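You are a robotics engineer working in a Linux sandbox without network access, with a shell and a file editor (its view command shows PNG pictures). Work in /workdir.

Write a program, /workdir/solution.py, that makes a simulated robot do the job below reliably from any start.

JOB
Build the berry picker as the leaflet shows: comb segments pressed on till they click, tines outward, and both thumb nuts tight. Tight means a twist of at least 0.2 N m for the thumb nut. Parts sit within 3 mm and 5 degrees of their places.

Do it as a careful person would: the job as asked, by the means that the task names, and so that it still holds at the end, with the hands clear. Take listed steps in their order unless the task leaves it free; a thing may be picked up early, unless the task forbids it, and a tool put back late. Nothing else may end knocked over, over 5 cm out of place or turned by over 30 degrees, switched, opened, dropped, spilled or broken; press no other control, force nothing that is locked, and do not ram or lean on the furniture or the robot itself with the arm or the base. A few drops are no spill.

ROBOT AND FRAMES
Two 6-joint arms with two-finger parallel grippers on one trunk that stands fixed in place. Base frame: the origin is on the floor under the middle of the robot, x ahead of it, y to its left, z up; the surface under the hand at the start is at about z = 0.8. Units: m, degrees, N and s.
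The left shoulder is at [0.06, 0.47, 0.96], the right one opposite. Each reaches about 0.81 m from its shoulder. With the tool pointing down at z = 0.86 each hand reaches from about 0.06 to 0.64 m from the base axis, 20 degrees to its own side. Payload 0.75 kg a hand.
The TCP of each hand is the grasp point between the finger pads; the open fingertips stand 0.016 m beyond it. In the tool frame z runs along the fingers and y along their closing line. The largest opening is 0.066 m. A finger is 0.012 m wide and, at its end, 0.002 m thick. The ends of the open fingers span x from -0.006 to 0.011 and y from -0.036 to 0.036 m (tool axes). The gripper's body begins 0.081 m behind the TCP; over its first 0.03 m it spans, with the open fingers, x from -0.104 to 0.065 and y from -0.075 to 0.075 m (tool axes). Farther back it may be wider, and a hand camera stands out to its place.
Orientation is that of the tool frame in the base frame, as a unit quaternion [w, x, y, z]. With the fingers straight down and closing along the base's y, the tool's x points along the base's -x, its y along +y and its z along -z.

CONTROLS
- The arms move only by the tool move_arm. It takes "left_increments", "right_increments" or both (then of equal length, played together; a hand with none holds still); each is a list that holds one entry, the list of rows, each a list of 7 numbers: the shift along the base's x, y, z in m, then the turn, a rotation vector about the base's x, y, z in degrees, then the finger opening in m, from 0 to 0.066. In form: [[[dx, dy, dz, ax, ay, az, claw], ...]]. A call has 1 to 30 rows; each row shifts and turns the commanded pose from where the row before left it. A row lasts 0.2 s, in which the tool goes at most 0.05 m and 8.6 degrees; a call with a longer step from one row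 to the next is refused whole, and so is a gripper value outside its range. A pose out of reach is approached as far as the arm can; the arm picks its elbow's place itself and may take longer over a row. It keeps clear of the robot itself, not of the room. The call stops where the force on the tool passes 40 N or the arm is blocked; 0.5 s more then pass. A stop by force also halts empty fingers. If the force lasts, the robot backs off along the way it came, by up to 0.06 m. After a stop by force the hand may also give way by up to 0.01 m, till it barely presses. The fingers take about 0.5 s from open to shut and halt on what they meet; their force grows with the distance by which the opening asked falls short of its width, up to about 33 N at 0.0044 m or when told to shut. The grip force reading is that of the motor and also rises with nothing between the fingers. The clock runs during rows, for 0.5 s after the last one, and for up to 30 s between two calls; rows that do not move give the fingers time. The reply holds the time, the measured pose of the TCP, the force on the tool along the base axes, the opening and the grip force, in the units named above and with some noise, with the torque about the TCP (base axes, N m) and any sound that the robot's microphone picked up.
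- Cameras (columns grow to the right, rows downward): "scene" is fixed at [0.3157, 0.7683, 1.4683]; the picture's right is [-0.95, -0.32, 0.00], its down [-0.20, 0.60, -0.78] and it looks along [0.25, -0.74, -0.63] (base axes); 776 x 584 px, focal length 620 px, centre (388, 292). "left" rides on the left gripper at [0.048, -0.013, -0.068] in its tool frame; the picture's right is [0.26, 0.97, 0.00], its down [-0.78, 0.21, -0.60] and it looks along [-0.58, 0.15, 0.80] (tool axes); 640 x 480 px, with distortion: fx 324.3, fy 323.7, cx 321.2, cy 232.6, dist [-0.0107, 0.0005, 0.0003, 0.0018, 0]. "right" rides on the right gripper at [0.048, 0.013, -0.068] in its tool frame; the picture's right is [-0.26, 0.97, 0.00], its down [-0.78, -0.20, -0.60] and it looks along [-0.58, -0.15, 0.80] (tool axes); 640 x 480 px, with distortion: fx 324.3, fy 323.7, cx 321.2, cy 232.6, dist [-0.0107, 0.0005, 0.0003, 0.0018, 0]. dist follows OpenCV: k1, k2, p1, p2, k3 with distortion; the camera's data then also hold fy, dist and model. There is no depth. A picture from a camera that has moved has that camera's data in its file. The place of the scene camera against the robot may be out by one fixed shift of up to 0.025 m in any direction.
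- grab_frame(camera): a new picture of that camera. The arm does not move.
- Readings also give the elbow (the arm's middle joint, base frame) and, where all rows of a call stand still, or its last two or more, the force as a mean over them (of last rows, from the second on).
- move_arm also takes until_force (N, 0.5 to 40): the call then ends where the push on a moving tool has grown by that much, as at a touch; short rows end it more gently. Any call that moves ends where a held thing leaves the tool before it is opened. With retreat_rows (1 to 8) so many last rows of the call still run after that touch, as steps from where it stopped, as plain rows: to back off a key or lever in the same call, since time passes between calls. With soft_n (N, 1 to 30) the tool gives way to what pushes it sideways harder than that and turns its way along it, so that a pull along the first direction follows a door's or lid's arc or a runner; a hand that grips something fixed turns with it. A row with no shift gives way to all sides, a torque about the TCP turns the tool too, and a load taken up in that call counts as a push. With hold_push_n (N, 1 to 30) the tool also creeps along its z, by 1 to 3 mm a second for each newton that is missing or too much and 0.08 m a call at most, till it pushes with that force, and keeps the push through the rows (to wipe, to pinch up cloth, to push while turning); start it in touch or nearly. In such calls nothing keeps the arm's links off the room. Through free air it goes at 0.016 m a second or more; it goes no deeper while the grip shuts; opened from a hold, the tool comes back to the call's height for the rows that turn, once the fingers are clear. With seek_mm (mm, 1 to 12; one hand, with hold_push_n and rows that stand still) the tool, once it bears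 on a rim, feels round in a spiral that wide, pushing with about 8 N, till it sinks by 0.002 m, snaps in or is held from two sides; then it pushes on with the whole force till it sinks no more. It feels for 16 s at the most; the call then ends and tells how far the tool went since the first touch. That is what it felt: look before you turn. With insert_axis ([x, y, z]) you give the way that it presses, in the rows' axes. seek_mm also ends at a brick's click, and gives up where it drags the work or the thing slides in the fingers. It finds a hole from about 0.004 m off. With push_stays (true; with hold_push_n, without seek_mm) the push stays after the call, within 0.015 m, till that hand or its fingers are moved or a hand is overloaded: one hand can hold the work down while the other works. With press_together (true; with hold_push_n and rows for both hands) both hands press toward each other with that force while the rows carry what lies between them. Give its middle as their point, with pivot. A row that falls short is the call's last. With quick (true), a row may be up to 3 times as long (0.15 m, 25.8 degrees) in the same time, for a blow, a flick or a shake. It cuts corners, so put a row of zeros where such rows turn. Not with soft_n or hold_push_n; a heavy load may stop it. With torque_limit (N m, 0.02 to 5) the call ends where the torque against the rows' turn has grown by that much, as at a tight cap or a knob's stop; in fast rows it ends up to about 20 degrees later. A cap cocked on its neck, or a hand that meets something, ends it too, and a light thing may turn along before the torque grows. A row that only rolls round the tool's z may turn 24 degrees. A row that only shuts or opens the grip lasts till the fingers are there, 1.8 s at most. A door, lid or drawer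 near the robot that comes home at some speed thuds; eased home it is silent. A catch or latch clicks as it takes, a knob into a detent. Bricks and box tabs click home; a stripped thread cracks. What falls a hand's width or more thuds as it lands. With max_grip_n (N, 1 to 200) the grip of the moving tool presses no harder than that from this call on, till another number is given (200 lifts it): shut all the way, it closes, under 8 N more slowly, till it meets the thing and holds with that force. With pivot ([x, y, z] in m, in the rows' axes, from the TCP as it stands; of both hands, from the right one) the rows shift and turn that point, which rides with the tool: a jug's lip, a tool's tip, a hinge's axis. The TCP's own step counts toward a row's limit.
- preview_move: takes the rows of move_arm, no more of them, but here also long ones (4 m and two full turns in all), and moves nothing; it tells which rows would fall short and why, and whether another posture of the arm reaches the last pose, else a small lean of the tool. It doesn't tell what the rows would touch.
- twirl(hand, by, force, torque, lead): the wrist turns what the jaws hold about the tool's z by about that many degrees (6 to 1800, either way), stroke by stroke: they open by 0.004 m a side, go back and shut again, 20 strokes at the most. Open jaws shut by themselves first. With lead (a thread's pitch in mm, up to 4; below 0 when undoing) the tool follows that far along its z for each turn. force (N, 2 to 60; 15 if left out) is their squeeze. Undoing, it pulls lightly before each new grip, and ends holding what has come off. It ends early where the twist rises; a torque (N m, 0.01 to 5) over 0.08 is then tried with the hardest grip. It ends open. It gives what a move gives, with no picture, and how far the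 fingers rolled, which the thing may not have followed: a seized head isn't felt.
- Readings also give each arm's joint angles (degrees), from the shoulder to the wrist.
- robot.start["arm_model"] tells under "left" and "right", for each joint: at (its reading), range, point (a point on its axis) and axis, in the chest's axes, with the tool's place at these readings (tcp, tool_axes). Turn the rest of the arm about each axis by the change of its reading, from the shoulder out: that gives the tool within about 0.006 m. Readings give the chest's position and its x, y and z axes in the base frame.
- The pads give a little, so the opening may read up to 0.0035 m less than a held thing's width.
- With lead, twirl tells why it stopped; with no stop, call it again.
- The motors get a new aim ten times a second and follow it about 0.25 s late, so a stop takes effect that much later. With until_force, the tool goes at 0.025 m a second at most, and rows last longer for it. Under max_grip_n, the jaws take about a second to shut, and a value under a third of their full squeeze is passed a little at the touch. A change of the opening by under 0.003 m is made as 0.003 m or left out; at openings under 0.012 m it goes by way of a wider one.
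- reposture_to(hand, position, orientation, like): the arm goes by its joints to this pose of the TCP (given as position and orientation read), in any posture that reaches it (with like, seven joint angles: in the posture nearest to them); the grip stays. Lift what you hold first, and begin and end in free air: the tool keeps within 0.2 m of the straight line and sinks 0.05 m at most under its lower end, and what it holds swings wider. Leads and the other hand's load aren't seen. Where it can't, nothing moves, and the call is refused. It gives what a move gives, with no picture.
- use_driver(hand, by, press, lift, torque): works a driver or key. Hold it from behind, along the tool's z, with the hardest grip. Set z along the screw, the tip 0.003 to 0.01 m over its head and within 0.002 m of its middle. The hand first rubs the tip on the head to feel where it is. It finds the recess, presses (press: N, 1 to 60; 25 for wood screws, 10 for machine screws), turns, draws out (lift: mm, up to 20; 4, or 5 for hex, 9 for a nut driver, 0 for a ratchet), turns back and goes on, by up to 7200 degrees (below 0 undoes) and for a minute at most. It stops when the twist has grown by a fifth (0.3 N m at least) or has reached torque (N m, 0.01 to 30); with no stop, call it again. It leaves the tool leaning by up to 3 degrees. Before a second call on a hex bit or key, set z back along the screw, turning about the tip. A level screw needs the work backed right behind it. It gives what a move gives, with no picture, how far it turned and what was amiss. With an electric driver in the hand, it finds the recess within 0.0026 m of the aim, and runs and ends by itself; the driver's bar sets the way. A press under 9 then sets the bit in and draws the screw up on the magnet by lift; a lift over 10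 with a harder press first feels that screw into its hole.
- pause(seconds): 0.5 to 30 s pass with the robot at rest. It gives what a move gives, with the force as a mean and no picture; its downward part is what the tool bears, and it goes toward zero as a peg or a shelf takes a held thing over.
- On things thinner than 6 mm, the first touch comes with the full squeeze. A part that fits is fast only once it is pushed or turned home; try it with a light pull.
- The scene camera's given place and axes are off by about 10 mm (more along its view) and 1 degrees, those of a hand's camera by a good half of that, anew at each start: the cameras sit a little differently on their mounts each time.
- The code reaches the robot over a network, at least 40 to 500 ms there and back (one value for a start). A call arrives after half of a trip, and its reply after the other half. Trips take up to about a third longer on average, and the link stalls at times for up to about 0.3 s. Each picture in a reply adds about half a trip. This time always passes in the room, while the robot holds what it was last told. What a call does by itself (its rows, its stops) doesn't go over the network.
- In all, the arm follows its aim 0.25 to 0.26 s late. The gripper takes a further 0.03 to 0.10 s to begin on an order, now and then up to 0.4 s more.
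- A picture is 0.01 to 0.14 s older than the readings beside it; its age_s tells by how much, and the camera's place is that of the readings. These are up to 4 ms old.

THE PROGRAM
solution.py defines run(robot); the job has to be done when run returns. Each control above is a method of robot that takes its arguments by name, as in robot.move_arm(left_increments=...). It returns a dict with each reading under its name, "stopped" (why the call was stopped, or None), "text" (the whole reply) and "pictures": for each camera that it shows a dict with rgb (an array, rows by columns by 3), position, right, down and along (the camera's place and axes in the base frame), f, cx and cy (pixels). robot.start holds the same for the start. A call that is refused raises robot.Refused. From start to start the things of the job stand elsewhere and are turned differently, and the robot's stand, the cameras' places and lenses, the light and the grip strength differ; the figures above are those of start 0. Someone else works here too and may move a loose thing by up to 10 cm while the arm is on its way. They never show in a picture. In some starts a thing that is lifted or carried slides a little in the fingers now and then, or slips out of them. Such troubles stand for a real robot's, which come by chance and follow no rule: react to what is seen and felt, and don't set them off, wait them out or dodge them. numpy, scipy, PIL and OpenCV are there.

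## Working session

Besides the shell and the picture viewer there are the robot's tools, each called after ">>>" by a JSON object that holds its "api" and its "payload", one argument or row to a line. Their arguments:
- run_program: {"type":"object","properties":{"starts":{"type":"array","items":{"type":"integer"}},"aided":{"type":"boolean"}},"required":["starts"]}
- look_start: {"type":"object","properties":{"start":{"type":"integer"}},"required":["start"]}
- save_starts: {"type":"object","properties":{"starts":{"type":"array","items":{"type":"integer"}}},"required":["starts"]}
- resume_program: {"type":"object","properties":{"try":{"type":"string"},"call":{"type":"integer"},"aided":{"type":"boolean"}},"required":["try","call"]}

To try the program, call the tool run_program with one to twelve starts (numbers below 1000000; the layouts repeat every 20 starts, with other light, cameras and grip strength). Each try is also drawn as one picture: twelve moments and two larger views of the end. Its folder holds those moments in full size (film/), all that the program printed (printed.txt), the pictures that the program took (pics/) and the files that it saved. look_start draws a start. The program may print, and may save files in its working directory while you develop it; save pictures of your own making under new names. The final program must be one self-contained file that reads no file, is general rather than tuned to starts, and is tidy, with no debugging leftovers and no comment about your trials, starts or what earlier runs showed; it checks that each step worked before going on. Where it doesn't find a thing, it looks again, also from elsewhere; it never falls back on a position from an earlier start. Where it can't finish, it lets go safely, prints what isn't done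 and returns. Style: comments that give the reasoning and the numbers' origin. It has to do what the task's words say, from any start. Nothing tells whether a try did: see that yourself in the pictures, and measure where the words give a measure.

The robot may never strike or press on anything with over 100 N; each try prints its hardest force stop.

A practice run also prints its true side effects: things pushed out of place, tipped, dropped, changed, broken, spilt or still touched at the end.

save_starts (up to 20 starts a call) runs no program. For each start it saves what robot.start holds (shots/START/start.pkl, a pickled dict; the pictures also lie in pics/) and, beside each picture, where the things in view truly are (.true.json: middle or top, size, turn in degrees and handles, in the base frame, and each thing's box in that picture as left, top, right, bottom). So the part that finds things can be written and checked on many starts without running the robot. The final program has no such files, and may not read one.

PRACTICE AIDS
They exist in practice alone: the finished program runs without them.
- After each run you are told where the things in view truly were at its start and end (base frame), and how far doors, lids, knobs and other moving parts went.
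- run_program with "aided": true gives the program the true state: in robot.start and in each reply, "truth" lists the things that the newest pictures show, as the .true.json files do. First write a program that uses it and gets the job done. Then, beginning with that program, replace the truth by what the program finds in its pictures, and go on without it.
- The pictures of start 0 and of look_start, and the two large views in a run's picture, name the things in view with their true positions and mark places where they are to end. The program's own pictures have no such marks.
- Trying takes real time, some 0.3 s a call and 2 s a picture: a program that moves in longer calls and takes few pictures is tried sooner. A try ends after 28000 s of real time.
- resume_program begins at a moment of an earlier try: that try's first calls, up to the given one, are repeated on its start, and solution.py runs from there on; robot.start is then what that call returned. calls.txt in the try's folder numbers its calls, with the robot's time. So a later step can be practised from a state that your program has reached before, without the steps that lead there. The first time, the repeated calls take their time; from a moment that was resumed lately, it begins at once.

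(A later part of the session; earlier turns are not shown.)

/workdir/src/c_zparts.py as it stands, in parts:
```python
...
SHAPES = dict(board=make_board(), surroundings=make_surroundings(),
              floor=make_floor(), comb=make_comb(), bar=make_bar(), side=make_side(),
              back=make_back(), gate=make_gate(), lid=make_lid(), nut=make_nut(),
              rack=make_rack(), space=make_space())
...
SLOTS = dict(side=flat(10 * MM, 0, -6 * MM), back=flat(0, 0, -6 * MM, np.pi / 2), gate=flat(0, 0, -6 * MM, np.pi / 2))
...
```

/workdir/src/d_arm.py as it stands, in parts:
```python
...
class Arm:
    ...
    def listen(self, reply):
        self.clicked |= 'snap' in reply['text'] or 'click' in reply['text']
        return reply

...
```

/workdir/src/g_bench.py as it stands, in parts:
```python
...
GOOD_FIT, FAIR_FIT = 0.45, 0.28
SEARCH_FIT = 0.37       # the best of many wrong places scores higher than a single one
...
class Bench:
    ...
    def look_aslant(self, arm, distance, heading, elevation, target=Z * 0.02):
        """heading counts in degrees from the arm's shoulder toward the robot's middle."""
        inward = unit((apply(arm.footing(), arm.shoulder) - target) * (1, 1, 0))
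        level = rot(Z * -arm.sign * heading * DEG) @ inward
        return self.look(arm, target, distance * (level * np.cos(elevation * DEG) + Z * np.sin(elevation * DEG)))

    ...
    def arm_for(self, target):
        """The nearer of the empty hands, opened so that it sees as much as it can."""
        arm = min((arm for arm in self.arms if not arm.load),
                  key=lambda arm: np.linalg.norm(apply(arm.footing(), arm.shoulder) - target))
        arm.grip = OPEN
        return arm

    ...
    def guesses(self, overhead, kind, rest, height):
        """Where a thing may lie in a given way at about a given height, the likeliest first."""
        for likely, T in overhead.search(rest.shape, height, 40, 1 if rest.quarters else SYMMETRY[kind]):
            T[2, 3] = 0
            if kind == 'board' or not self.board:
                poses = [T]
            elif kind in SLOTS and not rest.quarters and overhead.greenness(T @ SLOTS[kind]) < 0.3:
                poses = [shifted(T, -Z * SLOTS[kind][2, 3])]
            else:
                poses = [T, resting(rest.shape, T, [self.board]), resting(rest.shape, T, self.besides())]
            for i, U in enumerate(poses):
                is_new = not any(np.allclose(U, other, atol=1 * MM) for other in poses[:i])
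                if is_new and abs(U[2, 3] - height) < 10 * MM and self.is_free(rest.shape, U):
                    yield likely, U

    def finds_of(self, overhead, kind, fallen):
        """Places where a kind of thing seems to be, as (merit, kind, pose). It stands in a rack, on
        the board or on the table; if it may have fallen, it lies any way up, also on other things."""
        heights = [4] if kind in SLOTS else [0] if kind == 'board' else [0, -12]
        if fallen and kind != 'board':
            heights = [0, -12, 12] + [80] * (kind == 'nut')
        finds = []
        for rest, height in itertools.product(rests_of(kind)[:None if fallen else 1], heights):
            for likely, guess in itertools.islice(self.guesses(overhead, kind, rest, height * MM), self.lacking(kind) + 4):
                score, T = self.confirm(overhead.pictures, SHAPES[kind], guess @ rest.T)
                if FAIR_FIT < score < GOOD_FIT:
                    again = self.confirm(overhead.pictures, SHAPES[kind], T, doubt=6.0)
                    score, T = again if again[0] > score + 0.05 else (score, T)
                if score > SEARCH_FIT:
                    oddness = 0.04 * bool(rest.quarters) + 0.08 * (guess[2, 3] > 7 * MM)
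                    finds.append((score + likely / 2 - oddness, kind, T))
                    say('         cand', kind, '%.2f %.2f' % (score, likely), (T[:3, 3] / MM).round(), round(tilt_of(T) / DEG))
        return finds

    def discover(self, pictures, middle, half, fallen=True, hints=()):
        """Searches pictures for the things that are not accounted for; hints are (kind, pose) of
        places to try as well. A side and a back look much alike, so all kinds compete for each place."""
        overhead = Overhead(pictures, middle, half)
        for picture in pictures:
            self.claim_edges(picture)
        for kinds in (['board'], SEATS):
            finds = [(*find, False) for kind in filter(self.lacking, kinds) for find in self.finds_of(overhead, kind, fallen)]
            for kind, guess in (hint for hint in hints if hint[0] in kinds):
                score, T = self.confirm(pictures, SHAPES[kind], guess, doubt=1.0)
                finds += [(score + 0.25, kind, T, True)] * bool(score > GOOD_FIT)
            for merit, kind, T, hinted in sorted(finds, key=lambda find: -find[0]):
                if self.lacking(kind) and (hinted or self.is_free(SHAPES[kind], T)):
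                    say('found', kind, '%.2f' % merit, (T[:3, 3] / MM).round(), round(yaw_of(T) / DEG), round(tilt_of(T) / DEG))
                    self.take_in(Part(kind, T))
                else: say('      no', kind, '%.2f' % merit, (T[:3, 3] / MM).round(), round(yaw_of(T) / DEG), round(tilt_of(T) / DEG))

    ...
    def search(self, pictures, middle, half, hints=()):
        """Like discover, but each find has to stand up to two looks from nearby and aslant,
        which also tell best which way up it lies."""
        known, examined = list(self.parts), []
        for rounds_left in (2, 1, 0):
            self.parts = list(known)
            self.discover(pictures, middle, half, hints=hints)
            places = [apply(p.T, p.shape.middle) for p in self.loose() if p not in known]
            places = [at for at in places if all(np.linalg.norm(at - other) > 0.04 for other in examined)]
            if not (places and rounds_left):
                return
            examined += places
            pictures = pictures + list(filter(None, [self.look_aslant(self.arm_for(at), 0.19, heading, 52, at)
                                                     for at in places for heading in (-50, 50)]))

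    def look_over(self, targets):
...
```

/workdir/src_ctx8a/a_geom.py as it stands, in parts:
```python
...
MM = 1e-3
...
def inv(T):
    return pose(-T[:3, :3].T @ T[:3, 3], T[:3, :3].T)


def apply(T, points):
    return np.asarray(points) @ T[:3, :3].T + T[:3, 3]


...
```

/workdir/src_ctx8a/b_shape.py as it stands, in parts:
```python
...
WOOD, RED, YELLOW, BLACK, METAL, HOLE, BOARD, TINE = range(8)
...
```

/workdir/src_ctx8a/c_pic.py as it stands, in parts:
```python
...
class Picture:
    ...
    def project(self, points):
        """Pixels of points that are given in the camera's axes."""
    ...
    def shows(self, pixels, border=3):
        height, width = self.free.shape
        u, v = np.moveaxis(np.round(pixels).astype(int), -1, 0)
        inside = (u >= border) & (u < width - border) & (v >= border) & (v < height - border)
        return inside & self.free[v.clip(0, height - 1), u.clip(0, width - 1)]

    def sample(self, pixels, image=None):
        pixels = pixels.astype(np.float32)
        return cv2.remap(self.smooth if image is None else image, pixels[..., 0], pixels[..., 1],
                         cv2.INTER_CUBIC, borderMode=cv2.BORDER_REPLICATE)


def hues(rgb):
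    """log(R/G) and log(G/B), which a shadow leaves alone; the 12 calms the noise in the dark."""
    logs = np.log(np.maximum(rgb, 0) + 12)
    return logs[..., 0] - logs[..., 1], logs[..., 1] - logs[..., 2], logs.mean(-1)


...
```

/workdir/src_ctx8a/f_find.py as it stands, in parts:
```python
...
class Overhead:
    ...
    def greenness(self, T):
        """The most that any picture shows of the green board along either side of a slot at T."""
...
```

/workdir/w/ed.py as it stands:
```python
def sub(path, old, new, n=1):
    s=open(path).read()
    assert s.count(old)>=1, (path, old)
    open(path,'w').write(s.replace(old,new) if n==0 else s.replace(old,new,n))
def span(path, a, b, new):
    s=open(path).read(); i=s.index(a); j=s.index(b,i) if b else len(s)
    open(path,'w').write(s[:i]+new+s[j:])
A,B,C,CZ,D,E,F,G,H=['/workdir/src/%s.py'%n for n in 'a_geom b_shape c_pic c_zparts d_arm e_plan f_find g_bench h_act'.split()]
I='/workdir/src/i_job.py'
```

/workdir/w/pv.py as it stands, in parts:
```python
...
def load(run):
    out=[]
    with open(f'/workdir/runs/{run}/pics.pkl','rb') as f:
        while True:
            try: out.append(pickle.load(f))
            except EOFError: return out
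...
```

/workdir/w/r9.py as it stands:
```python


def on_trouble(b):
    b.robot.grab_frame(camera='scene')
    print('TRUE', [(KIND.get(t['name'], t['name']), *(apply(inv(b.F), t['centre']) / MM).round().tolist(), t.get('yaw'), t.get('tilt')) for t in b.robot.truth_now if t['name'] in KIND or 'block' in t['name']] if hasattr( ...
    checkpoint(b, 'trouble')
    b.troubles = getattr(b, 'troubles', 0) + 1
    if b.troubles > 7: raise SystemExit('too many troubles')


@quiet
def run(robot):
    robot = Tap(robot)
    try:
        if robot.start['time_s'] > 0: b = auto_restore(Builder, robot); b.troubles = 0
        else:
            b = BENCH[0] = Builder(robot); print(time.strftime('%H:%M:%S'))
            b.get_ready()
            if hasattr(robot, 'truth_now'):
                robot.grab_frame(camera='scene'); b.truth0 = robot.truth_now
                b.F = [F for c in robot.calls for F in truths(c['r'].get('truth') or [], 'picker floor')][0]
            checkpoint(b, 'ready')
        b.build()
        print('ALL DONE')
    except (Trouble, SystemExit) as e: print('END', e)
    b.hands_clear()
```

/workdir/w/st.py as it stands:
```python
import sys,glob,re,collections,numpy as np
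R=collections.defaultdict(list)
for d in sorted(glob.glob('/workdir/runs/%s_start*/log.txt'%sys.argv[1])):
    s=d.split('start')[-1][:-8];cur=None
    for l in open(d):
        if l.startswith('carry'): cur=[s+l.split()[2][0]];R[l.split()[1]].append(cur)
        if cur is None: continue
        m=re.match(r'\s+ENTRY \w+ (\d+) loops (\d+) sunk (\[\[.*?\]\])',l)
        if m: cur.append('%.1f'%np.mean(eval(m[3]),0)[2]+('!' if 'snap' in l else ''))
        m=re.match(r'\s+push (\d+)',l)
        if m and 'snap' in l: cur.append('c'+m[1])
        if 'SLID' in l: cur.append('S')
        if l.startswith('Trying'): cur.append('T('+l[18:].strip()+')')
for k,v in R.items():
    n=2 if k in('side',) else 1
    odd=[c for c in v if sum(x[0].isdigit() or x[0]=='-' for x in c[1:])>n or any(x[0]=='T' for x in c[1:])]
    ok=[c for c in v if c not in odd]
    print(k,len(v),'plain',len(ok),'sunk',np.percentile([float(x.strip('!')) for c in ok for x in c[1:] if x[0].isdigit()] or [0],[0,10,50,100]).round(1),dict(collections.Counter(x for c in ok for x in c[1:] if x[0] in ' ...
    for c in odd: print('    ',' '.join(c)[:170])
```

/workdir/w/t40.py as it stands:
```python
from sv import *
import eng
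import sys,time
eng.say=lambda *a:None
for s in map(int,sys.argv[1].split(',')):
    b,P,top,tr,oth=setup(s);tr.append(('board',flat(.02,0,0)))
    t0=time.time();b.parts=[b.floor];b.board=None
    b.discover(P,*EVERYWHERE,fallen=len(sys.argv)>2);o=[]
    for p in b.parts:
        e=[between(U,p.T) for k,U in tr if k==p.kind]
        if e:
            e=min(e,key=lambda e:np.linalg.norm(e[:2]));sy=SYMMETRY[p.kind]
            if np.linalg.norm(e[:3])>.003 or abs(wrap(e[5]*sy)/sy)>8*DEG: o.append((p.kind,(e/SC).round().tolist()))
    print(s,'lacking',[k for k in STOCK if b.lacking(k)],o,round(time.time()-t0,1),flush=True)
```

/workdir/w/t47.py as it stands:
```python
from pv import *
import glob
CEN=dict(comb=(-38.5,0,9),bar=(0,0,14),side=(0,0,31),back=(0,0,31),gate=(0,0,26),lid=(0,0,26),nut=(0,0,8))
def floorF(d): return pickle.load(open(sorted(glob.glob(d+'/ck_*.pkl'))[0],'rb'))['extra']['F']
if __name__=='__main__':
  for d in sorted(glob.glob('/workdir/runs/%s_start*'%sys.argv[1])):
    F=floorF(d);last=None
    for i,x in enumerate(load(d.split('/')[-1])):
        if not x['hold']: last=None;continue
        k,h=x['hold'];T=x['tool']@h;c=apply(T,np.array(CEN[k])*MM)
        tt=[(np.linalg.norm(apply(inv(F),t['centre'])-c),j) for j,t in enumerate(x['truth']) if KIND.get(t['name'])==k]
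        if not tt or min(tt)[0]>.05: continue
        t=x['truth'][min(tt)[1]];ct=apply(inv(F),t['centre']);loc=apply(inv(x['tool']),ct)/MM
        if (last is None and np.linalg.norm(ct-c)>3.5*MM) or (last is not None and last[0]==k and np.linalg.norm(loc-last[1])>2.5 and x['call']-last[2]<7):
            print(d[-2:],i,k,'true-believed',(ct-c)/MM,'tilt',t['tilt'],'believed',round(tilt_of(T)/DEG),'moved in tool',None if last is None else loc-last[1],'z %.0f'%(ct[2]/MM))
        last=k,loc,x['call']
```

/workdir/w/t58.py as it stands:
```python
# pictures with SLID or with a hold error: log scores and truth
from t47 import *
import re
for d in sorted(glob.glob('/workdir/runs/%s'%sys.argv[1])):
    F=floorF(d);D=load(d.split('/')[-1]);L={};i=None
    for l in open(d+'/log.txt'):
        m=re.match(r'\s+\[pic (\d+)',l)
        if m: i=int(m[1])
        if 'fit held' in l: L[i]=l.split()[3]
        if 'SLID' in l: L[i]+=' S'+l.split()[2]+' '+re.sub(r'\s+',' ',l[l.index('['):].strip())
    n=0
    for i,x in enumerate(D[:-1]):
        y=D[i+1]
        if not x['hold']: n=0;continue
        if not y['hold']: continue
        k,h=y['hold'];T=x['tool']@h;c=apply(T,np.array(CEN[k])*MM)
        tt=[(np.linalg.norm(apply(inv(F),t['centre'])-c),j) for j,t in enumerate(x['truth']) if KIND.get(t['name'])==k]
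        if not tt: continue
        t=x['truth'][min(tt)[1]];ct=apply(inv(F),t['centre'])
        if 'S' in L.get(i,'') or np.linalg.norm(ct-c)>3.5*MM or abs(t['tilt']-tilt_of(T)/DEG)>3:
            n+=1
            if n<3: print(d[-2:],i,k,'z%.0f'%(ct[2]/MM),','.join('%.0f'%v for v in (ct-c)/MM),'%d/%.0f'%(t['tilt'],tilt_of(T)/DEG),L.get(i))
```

```bash
cd /workdir; cat src/f_find.py; python - <<'E'
import pickle,glob
for f in glob.glob('/workdir/runs/00[45]*/*.pkl')[:3]:
    try:
        L=pickle.load(open(f,'rb'))
        for c in L:
            if isinstance(c,dict) and c.get('name')=='grab_frame': print(c['r']['text']);break
    except Exception as e: print(f,e)
E
grep -h -m2 "grab" runs/031_start69/calls.txt
```

```text
# ---------------------------------------------------------------------------
# Searching: pictures are laid onto level planes, where the top edges of an
# upright part look the same from everywhere and can be matched by a stencil.
# ---------------------------------------------------------------------------
CELL = 2 * MM
HEADINGS = np.arange(16) * np.pi / 8


@functools.lru_cache(None)
def stencil(shape):
    """A shape's edges from straight above: points, the headings out of the shape, and their stuff."""
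    eye = Z * 100.0
    points, out, _, seen = shape.outline(eye)
    keep = seen & (np.abs(shape.tangents[:, 2]) < 0.3) & (shape.stuff != HOLE) & ~shape.hides(points, eye)
    if WOOD in shape.stuff:
        keep &= shape.stuff != METAL    # the floor's pegs are too fine for the cells
    keep = np.flatnonzero(keep)[::max(keep.sum() // 60, 1)]
    return points[keep], np.arctan2(out[keep, 1], out[keep, 0]), shape.stuff[keep]


class Overhead:
    """Several pictures of a square or oblong of the work frame."""

    def __init__(self, pictures, middle, half):
        axes = [np.arange(m - h, m + h, CELL) for m, h in zip(middle, half)]
        self.grid = np.stack(np.meshgrid(*axes, indexing='ij'), -1)
        self.pictures, self.known = pictures, {}

    def edges(self, level, stuff):
        """For each heading and cell, how much the pictures show an edge of that stuff there."""
        if (level, stuff) not in self.known:
            points = np.dstack([self.grid, np.full(self.grid.shape[:2], level)])
            total = np.zeros((len(HEADINGS), *points.shape[:2]), np.float32)
            weights = np.full(points.shape[:2], 0.02, np.float32)
            for picture in self.pictures:
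                local = apply(inv(picture.camera), points)
                pixels = picture.project(local)
                steep = (picture.camera[2, 3] - level) / np.linalg.norm(local, axis=2)
                weight = np.float32(steep ** 3 * (picture.shows(pixels, 6) & (local[..., 2] > 0.03) & (steep > 0.45)))
                column, row, columns, rows = cv2.boundingRect(np.uint8(weight > 0))
                if min(rows, columns) > 2:
                    box = np.s_[row:row + rows, column:column + columns]
                    total[:, box[0], box[1]] += weight[box] * edges_by_heading(picture.sample(pixels[box]), stuff)
                    weights += weight
            self.known[level, stuff] = np.uint8(255 * total / weights)
        return self.known[level, stuff]

    def greenness(self, T):
        """The most that any picture shows of the green board along either side of a slot at T."""
        most = 0
        for picture, y in itertools.product(self.pictures, (-13, 13)):
            pixels = picture.project(apply(inv(picture.camera) @ T, np.linspace((-35, y, 6), (35, y, 6), 15) * MM))
            u, v, _ = hues(picture.sample(pixels[None])[0])
            most = max(most, np.mean(picture.shows(pixels) & (u < -0.03) & (v - u > 0.14)))
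        return most

    def search(self, shape, height, most, symmetry=1):
        """The likeliest poses of a shape that stands at a height, the best first, with their scores."""
        points, headings, stuff = stencil(shape)
        levels = np.round((points[:, 2] + height) / (3 * MM)) * 3 * MM
        rim = int(np.linalg.norm(points[:, :2], axis=1).max() / CELL) + 1
        maps = {key: np.pad(self.edges(*key), ((0, 0), (rim, rim), (rim, rim))) for key in set(zip(levels, stuff))}
        # Each of the outline's four sides has to be there, or any long edge would pass for a part.
        sides = np.where(stuff == TINE, 4, np.rint(headings / (np.pi / 2)) % 4)
        sides = [np.flatnonzero(sides == side) for side in np.unique(sides)]
        rows, columns = self.grid.shape[:2]
        best, best_yaw = np.zeros((2, rows, columns), np.float32)
        for yaw in np.arange(0, 360 / symmetry, 3) * DEG:
            cells = np.rint((points @ rot(Z * yaw).T)[:, :2] / CELL).astype(int) + rim
            bins = np.rint((headings + yaw) / HEADINGS[1]).astype(int) % len(HEADINGS)
            score = np.ones((rows, columns), np.float32)
            for side in sides:
                total = np.zeros((rows, columns), np.uint16)
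                for i in side:
                    total += maps[levels[i], stuff[i]][bins[i], cells[i, 0]:, cells[i, 1]:][:rows, :columns]
                score *= total * np.float32(0.9 / 255 / len(side)) + np.float32(0.1)
            best_yaw[score > best] = yaw
            best = np.maximum(best, score)
        best, found = best ** (1 / len(sides)), []
        for _ in range(most):
            cell = np.unravel_index(best.argmax(), best.shape)
            found.append((best[cell], flat(*self.grid[cell], height, best_yaw[cell])))
            cv2.circle(best, (int(cell[1]), int(cell[0])), int(11 * MM / CELL), 0, -1)
        return found


def edges_by_heading(colour, stuff):
    u, v, light = hues(colour)
    if stuff == BLACK:      # a comb's head is about as bright as the board, but grey instead of green
        green = (v - u) / 2
        board = np.clip(np.percentile(green, 75), 0.09, 0.2)
        filled = soft(np.abs(green + 0.125 - board), 0.06, 0.025) * soft(light, 5.5, 5.3) * soft(np.abs(u), 0.25, 0.15)
    elif stuff == RED:      # a wall's top often borders on its own flank
        filled = soft(u, 0.35, 0.55)
    along_x, along_y = (cv2.Sobel(colour, cv2.CV_32F, *order) / 8 for order in ((0, 1), (1, 0)))
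    xx, yy, xy = (along_x ** 2).sum(2), (along_y ** 2).sum(2), (along_x * along_y).sum(2)
    heading = 0.5 * np.arctan2(2 * xy, xx - yy)
    contrast = (xx + yy) / (4.0 + 0.06 * colour.mean(2)) ** 2
    rows, columns = np.indices(heading.shape, np.float32)

    def beside(image):
        return (cv2.remap(image, columns + step * np.sin(heading), rows + step * np.cos(heading),
                          cv2.INTER_LINEAR, borderMode=cv2.BORDER_REPLICATE) for step in (-1.5, 1.5))
    agree = np.cos(heading - np.float32(HEADINGS)[:, None, None])
    if stuff in (BLACK, RED):
        behind, ahead = beside(np.float32(filled))
        suits = np.where(agree > 0, behind * (1 - 0.4 * ahead), ahead * (1 - 0.4 * behind))
        contrast *= 4
    else:
        behind, ahead = beside(colour)
        suits = np.where(agree > 0, likeness(stuff, behind, ahead), likeness(stuff, ahead, behind))
    return contrast / (1 + contrast) * suits * soft(np.abs(agree), 0.86, 0.97)


def resting(shape, T, parts):
    """The pose in which a shape settles from T: on the table, on the parts, or across their edges."""
    T = flat(*T[:2, 3], 0, yaw_of(T))
    points = np.vstack([np.linspace(corners, np.roll(corners, 2, 0), 12).reshape(-1, 3) for corners in shape.corners]
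                       + [shape.probes])
    ground = np.full(len(points), SHAPES['board'].low[2])
    for part in parts:
        if np.linalg.norm(apply(part.T, part.shape.middle) - apply(T, shape.middle)) < part.shape.span + shape.span:
            ground = np.maximum(ground, part.shape.heights(part.T, apply(T, points)))
    # Its middle sinks as low as it can, by a shift and two tilts, with no point underground.
    lift = np.c_[np.ones(len(points)), points[:, 1], -points[:, 0]]
    z, *tilt = linprog((1, 0, 0), -lift, points[:, 2] - ground, bounds=(-0.5, 0.5)).x
    return nudge(T, np.r_[0, 0, z, tilt, 0])
4 8.2 s grab_frame
6 17.2 s grab_frame
```

```bash
cd /workdir/w; python - <<'E'
from ed import *
sub(D,"self.clicked |= 'snap' in reply['text'] or 'click' in reply['text']","sounds = reply.get('text', '').partition('heard')[2]\n        self.clicked |= 'snap' in sounds or 'click' in sounds")
E
python pv.py 031_start69 123,126 full
```

```text
(no output)
```

View /workdir/w/a.png

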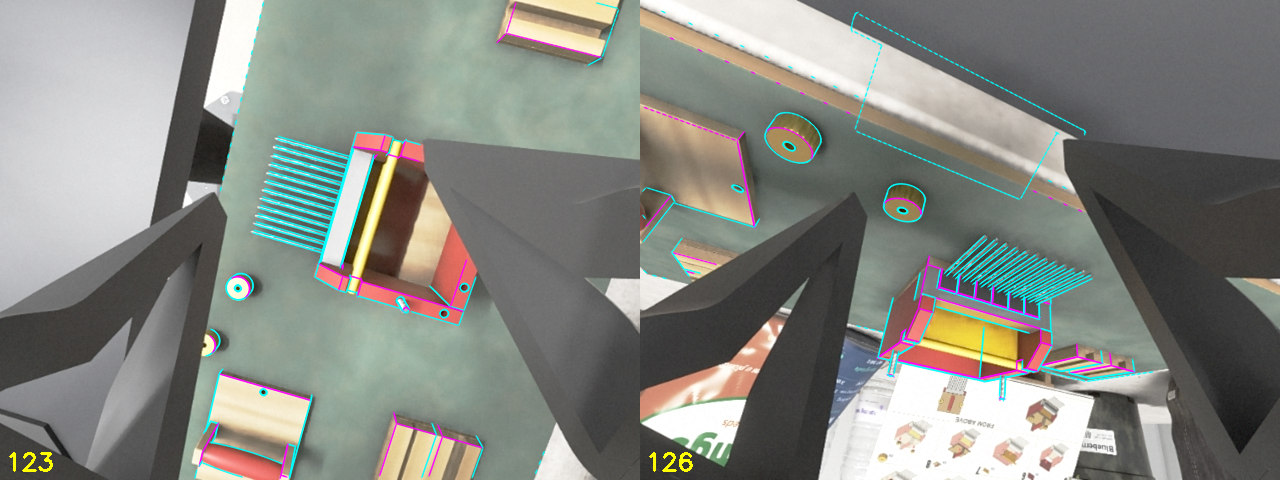

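```bash
cd /workdir/w; cat > e61.py <<'E'
from ed import *
span(F,"    def greenness(self, T):","    def search(self, shape",'''    def shown_in(self, colour, points):
        """The largest share of the points that any one picture shows in a colour."""
        most = 0
        for picture in self.pictures:
            pixels = picture.project(apply(inv(picture.camera), points))
            u, v, _ = hues(picture.sample(pixels[None])[0])
            suits = {BOARD: (u < -0.03) & (v - u > 0.14), RED: u > 0.3, YELLOW: v - u > 0.2}[colour]
            most = max(most, np.mean(picture.shows(pixels) & suits))
        return most

    def may_be_slot(self, T):
        """Along a rack's slot the board is hidden on both sides."""
        return all(self.shown_in(BOARD, apply(T, np.linspace((-35, y, 6), (35, y, 6), 15) * MM)) < 0.3 for y in (-13, 13))

    def has_its_colour(self, kind, T):
        """The edges of the board and the table might pass for those of a plain plate."""
        shape = SHAPES[kind]
        return kind not in SLOTS or self.shown_in(shape.stuff[0], apply(T, (shape.probes[::9] + shape.middle) / 2)) > 0.5

''')
sub(G,"overhead.greenness(T @ SLOTS[kind]) < 0.3","overhead.may_be_slot(T @ SLOTS[kind])")
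sub(G,"if score > SEARCH_FIT:","if score > SEARCH_FIT and overhead.has_its_colour(kind, T):")
sub(G,'''            pictures = pictures + list(filter(None, [self.look_aslant(self.arm_for(at), 0.19, heading, 52, at)
                                                     for at in places for heading in (-50, 50)]))
''','''            pictures = pictures + [picture for at in places for picture in self.look_closely(at)]

    def look_closely(self, at):
        return list(filter(None, [self.look_aslant(self.arm_for(at), 0.19, heading, 52, at) for heading in (-50, 50)]))
''')
sub(G,"finds += [(score + 0.25, kind, T, True)] * bool(score > GOOD_FIT)","finds += [(score + 0.25, kind, T, True)] * bool(score > SEARCH_FIT and overhead.has_its_colour(kind, T))")
E
python e61.py; ./mk.sh w/dev.py w/r9.py 2>&1 | tail -3; cat mk.sh both.sh; (python dry.py 0,1,2,3,4,5,6,7,8,9 > d1.txt 2>&1 & python dry.py 10,11,12,13,14,15,16,17,18,19 > d2.txt 2>&1; wait); cat d1.txt d2.txt | grep -o "^[0-9]* [0-9]* \|gt[^ ]*\|NOWAY\|!!.*!!\|Error.*" | tr '\n' ' '
```

```text
#!/bin/bash
# usage: mk.sh extra.py...  -> solution.py
cd /workdir; cat src/[a-x]_*.py "$@" > solution.py; python -c "import ast;ast.parse(open('solution.py').read())"
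#!/bin/bash
(OMP_NUM_THREADS=1 python $1 20,21,23,24,25,27 $2 > o1.txt 2>&1 &  OMP_NUM_THREADS=1 python $1 28,29,31,32,34,35 $2 > o2.txt 2>&1; wait; cat o1.txt o2.txt)
0 15  !!no hand can look there!! gtR1 1 18  gtR0 2 16  gtR0 3 17  gtR0 4 18  gtR0 5 19  gtR0 gtR0 6 16  gtR1 7 17  gtR1 8 16  gtR0 9 15  gtR0 !!no hand can look there!! 10 17  gtR1 11 17  gtR0 12 17  gtR0 13 16  gtR1 14 16  gtR0 15 17  gtR1 16 16  gtR0 17 16  gtR1 18 16  gtR0 19 16  gtR0 
```

```bash
cd /workdir/w; ./both.sh t40.py 2>&1 | cut -c1-150 | tail -14
```

```text
20 lacking [] [] 35.4
21 lacking [] [] 35.4
23 lacking [] [] 34.0
24 lacking [] [] 36.3
25 lacking [] [] 35.2
27 lacking [] [('board', [1.0, -3.0, 0.0, 0.0, 0.0, -0.0])] 32.8
28 lacking [] [] 36.0
29 lacking [] [] 34.5
31 lacking [] [('board', [2.0, -2.0, 0.0, 0.0, 0.0, -1.0])] 34.5
32 lacking [] [('board', [2.0, -4.0, 0.0, 0.0, 0.0, -1.0])] 36.3
34 lacking [] [] 35.4
35 lacking [] [] 33.7
```

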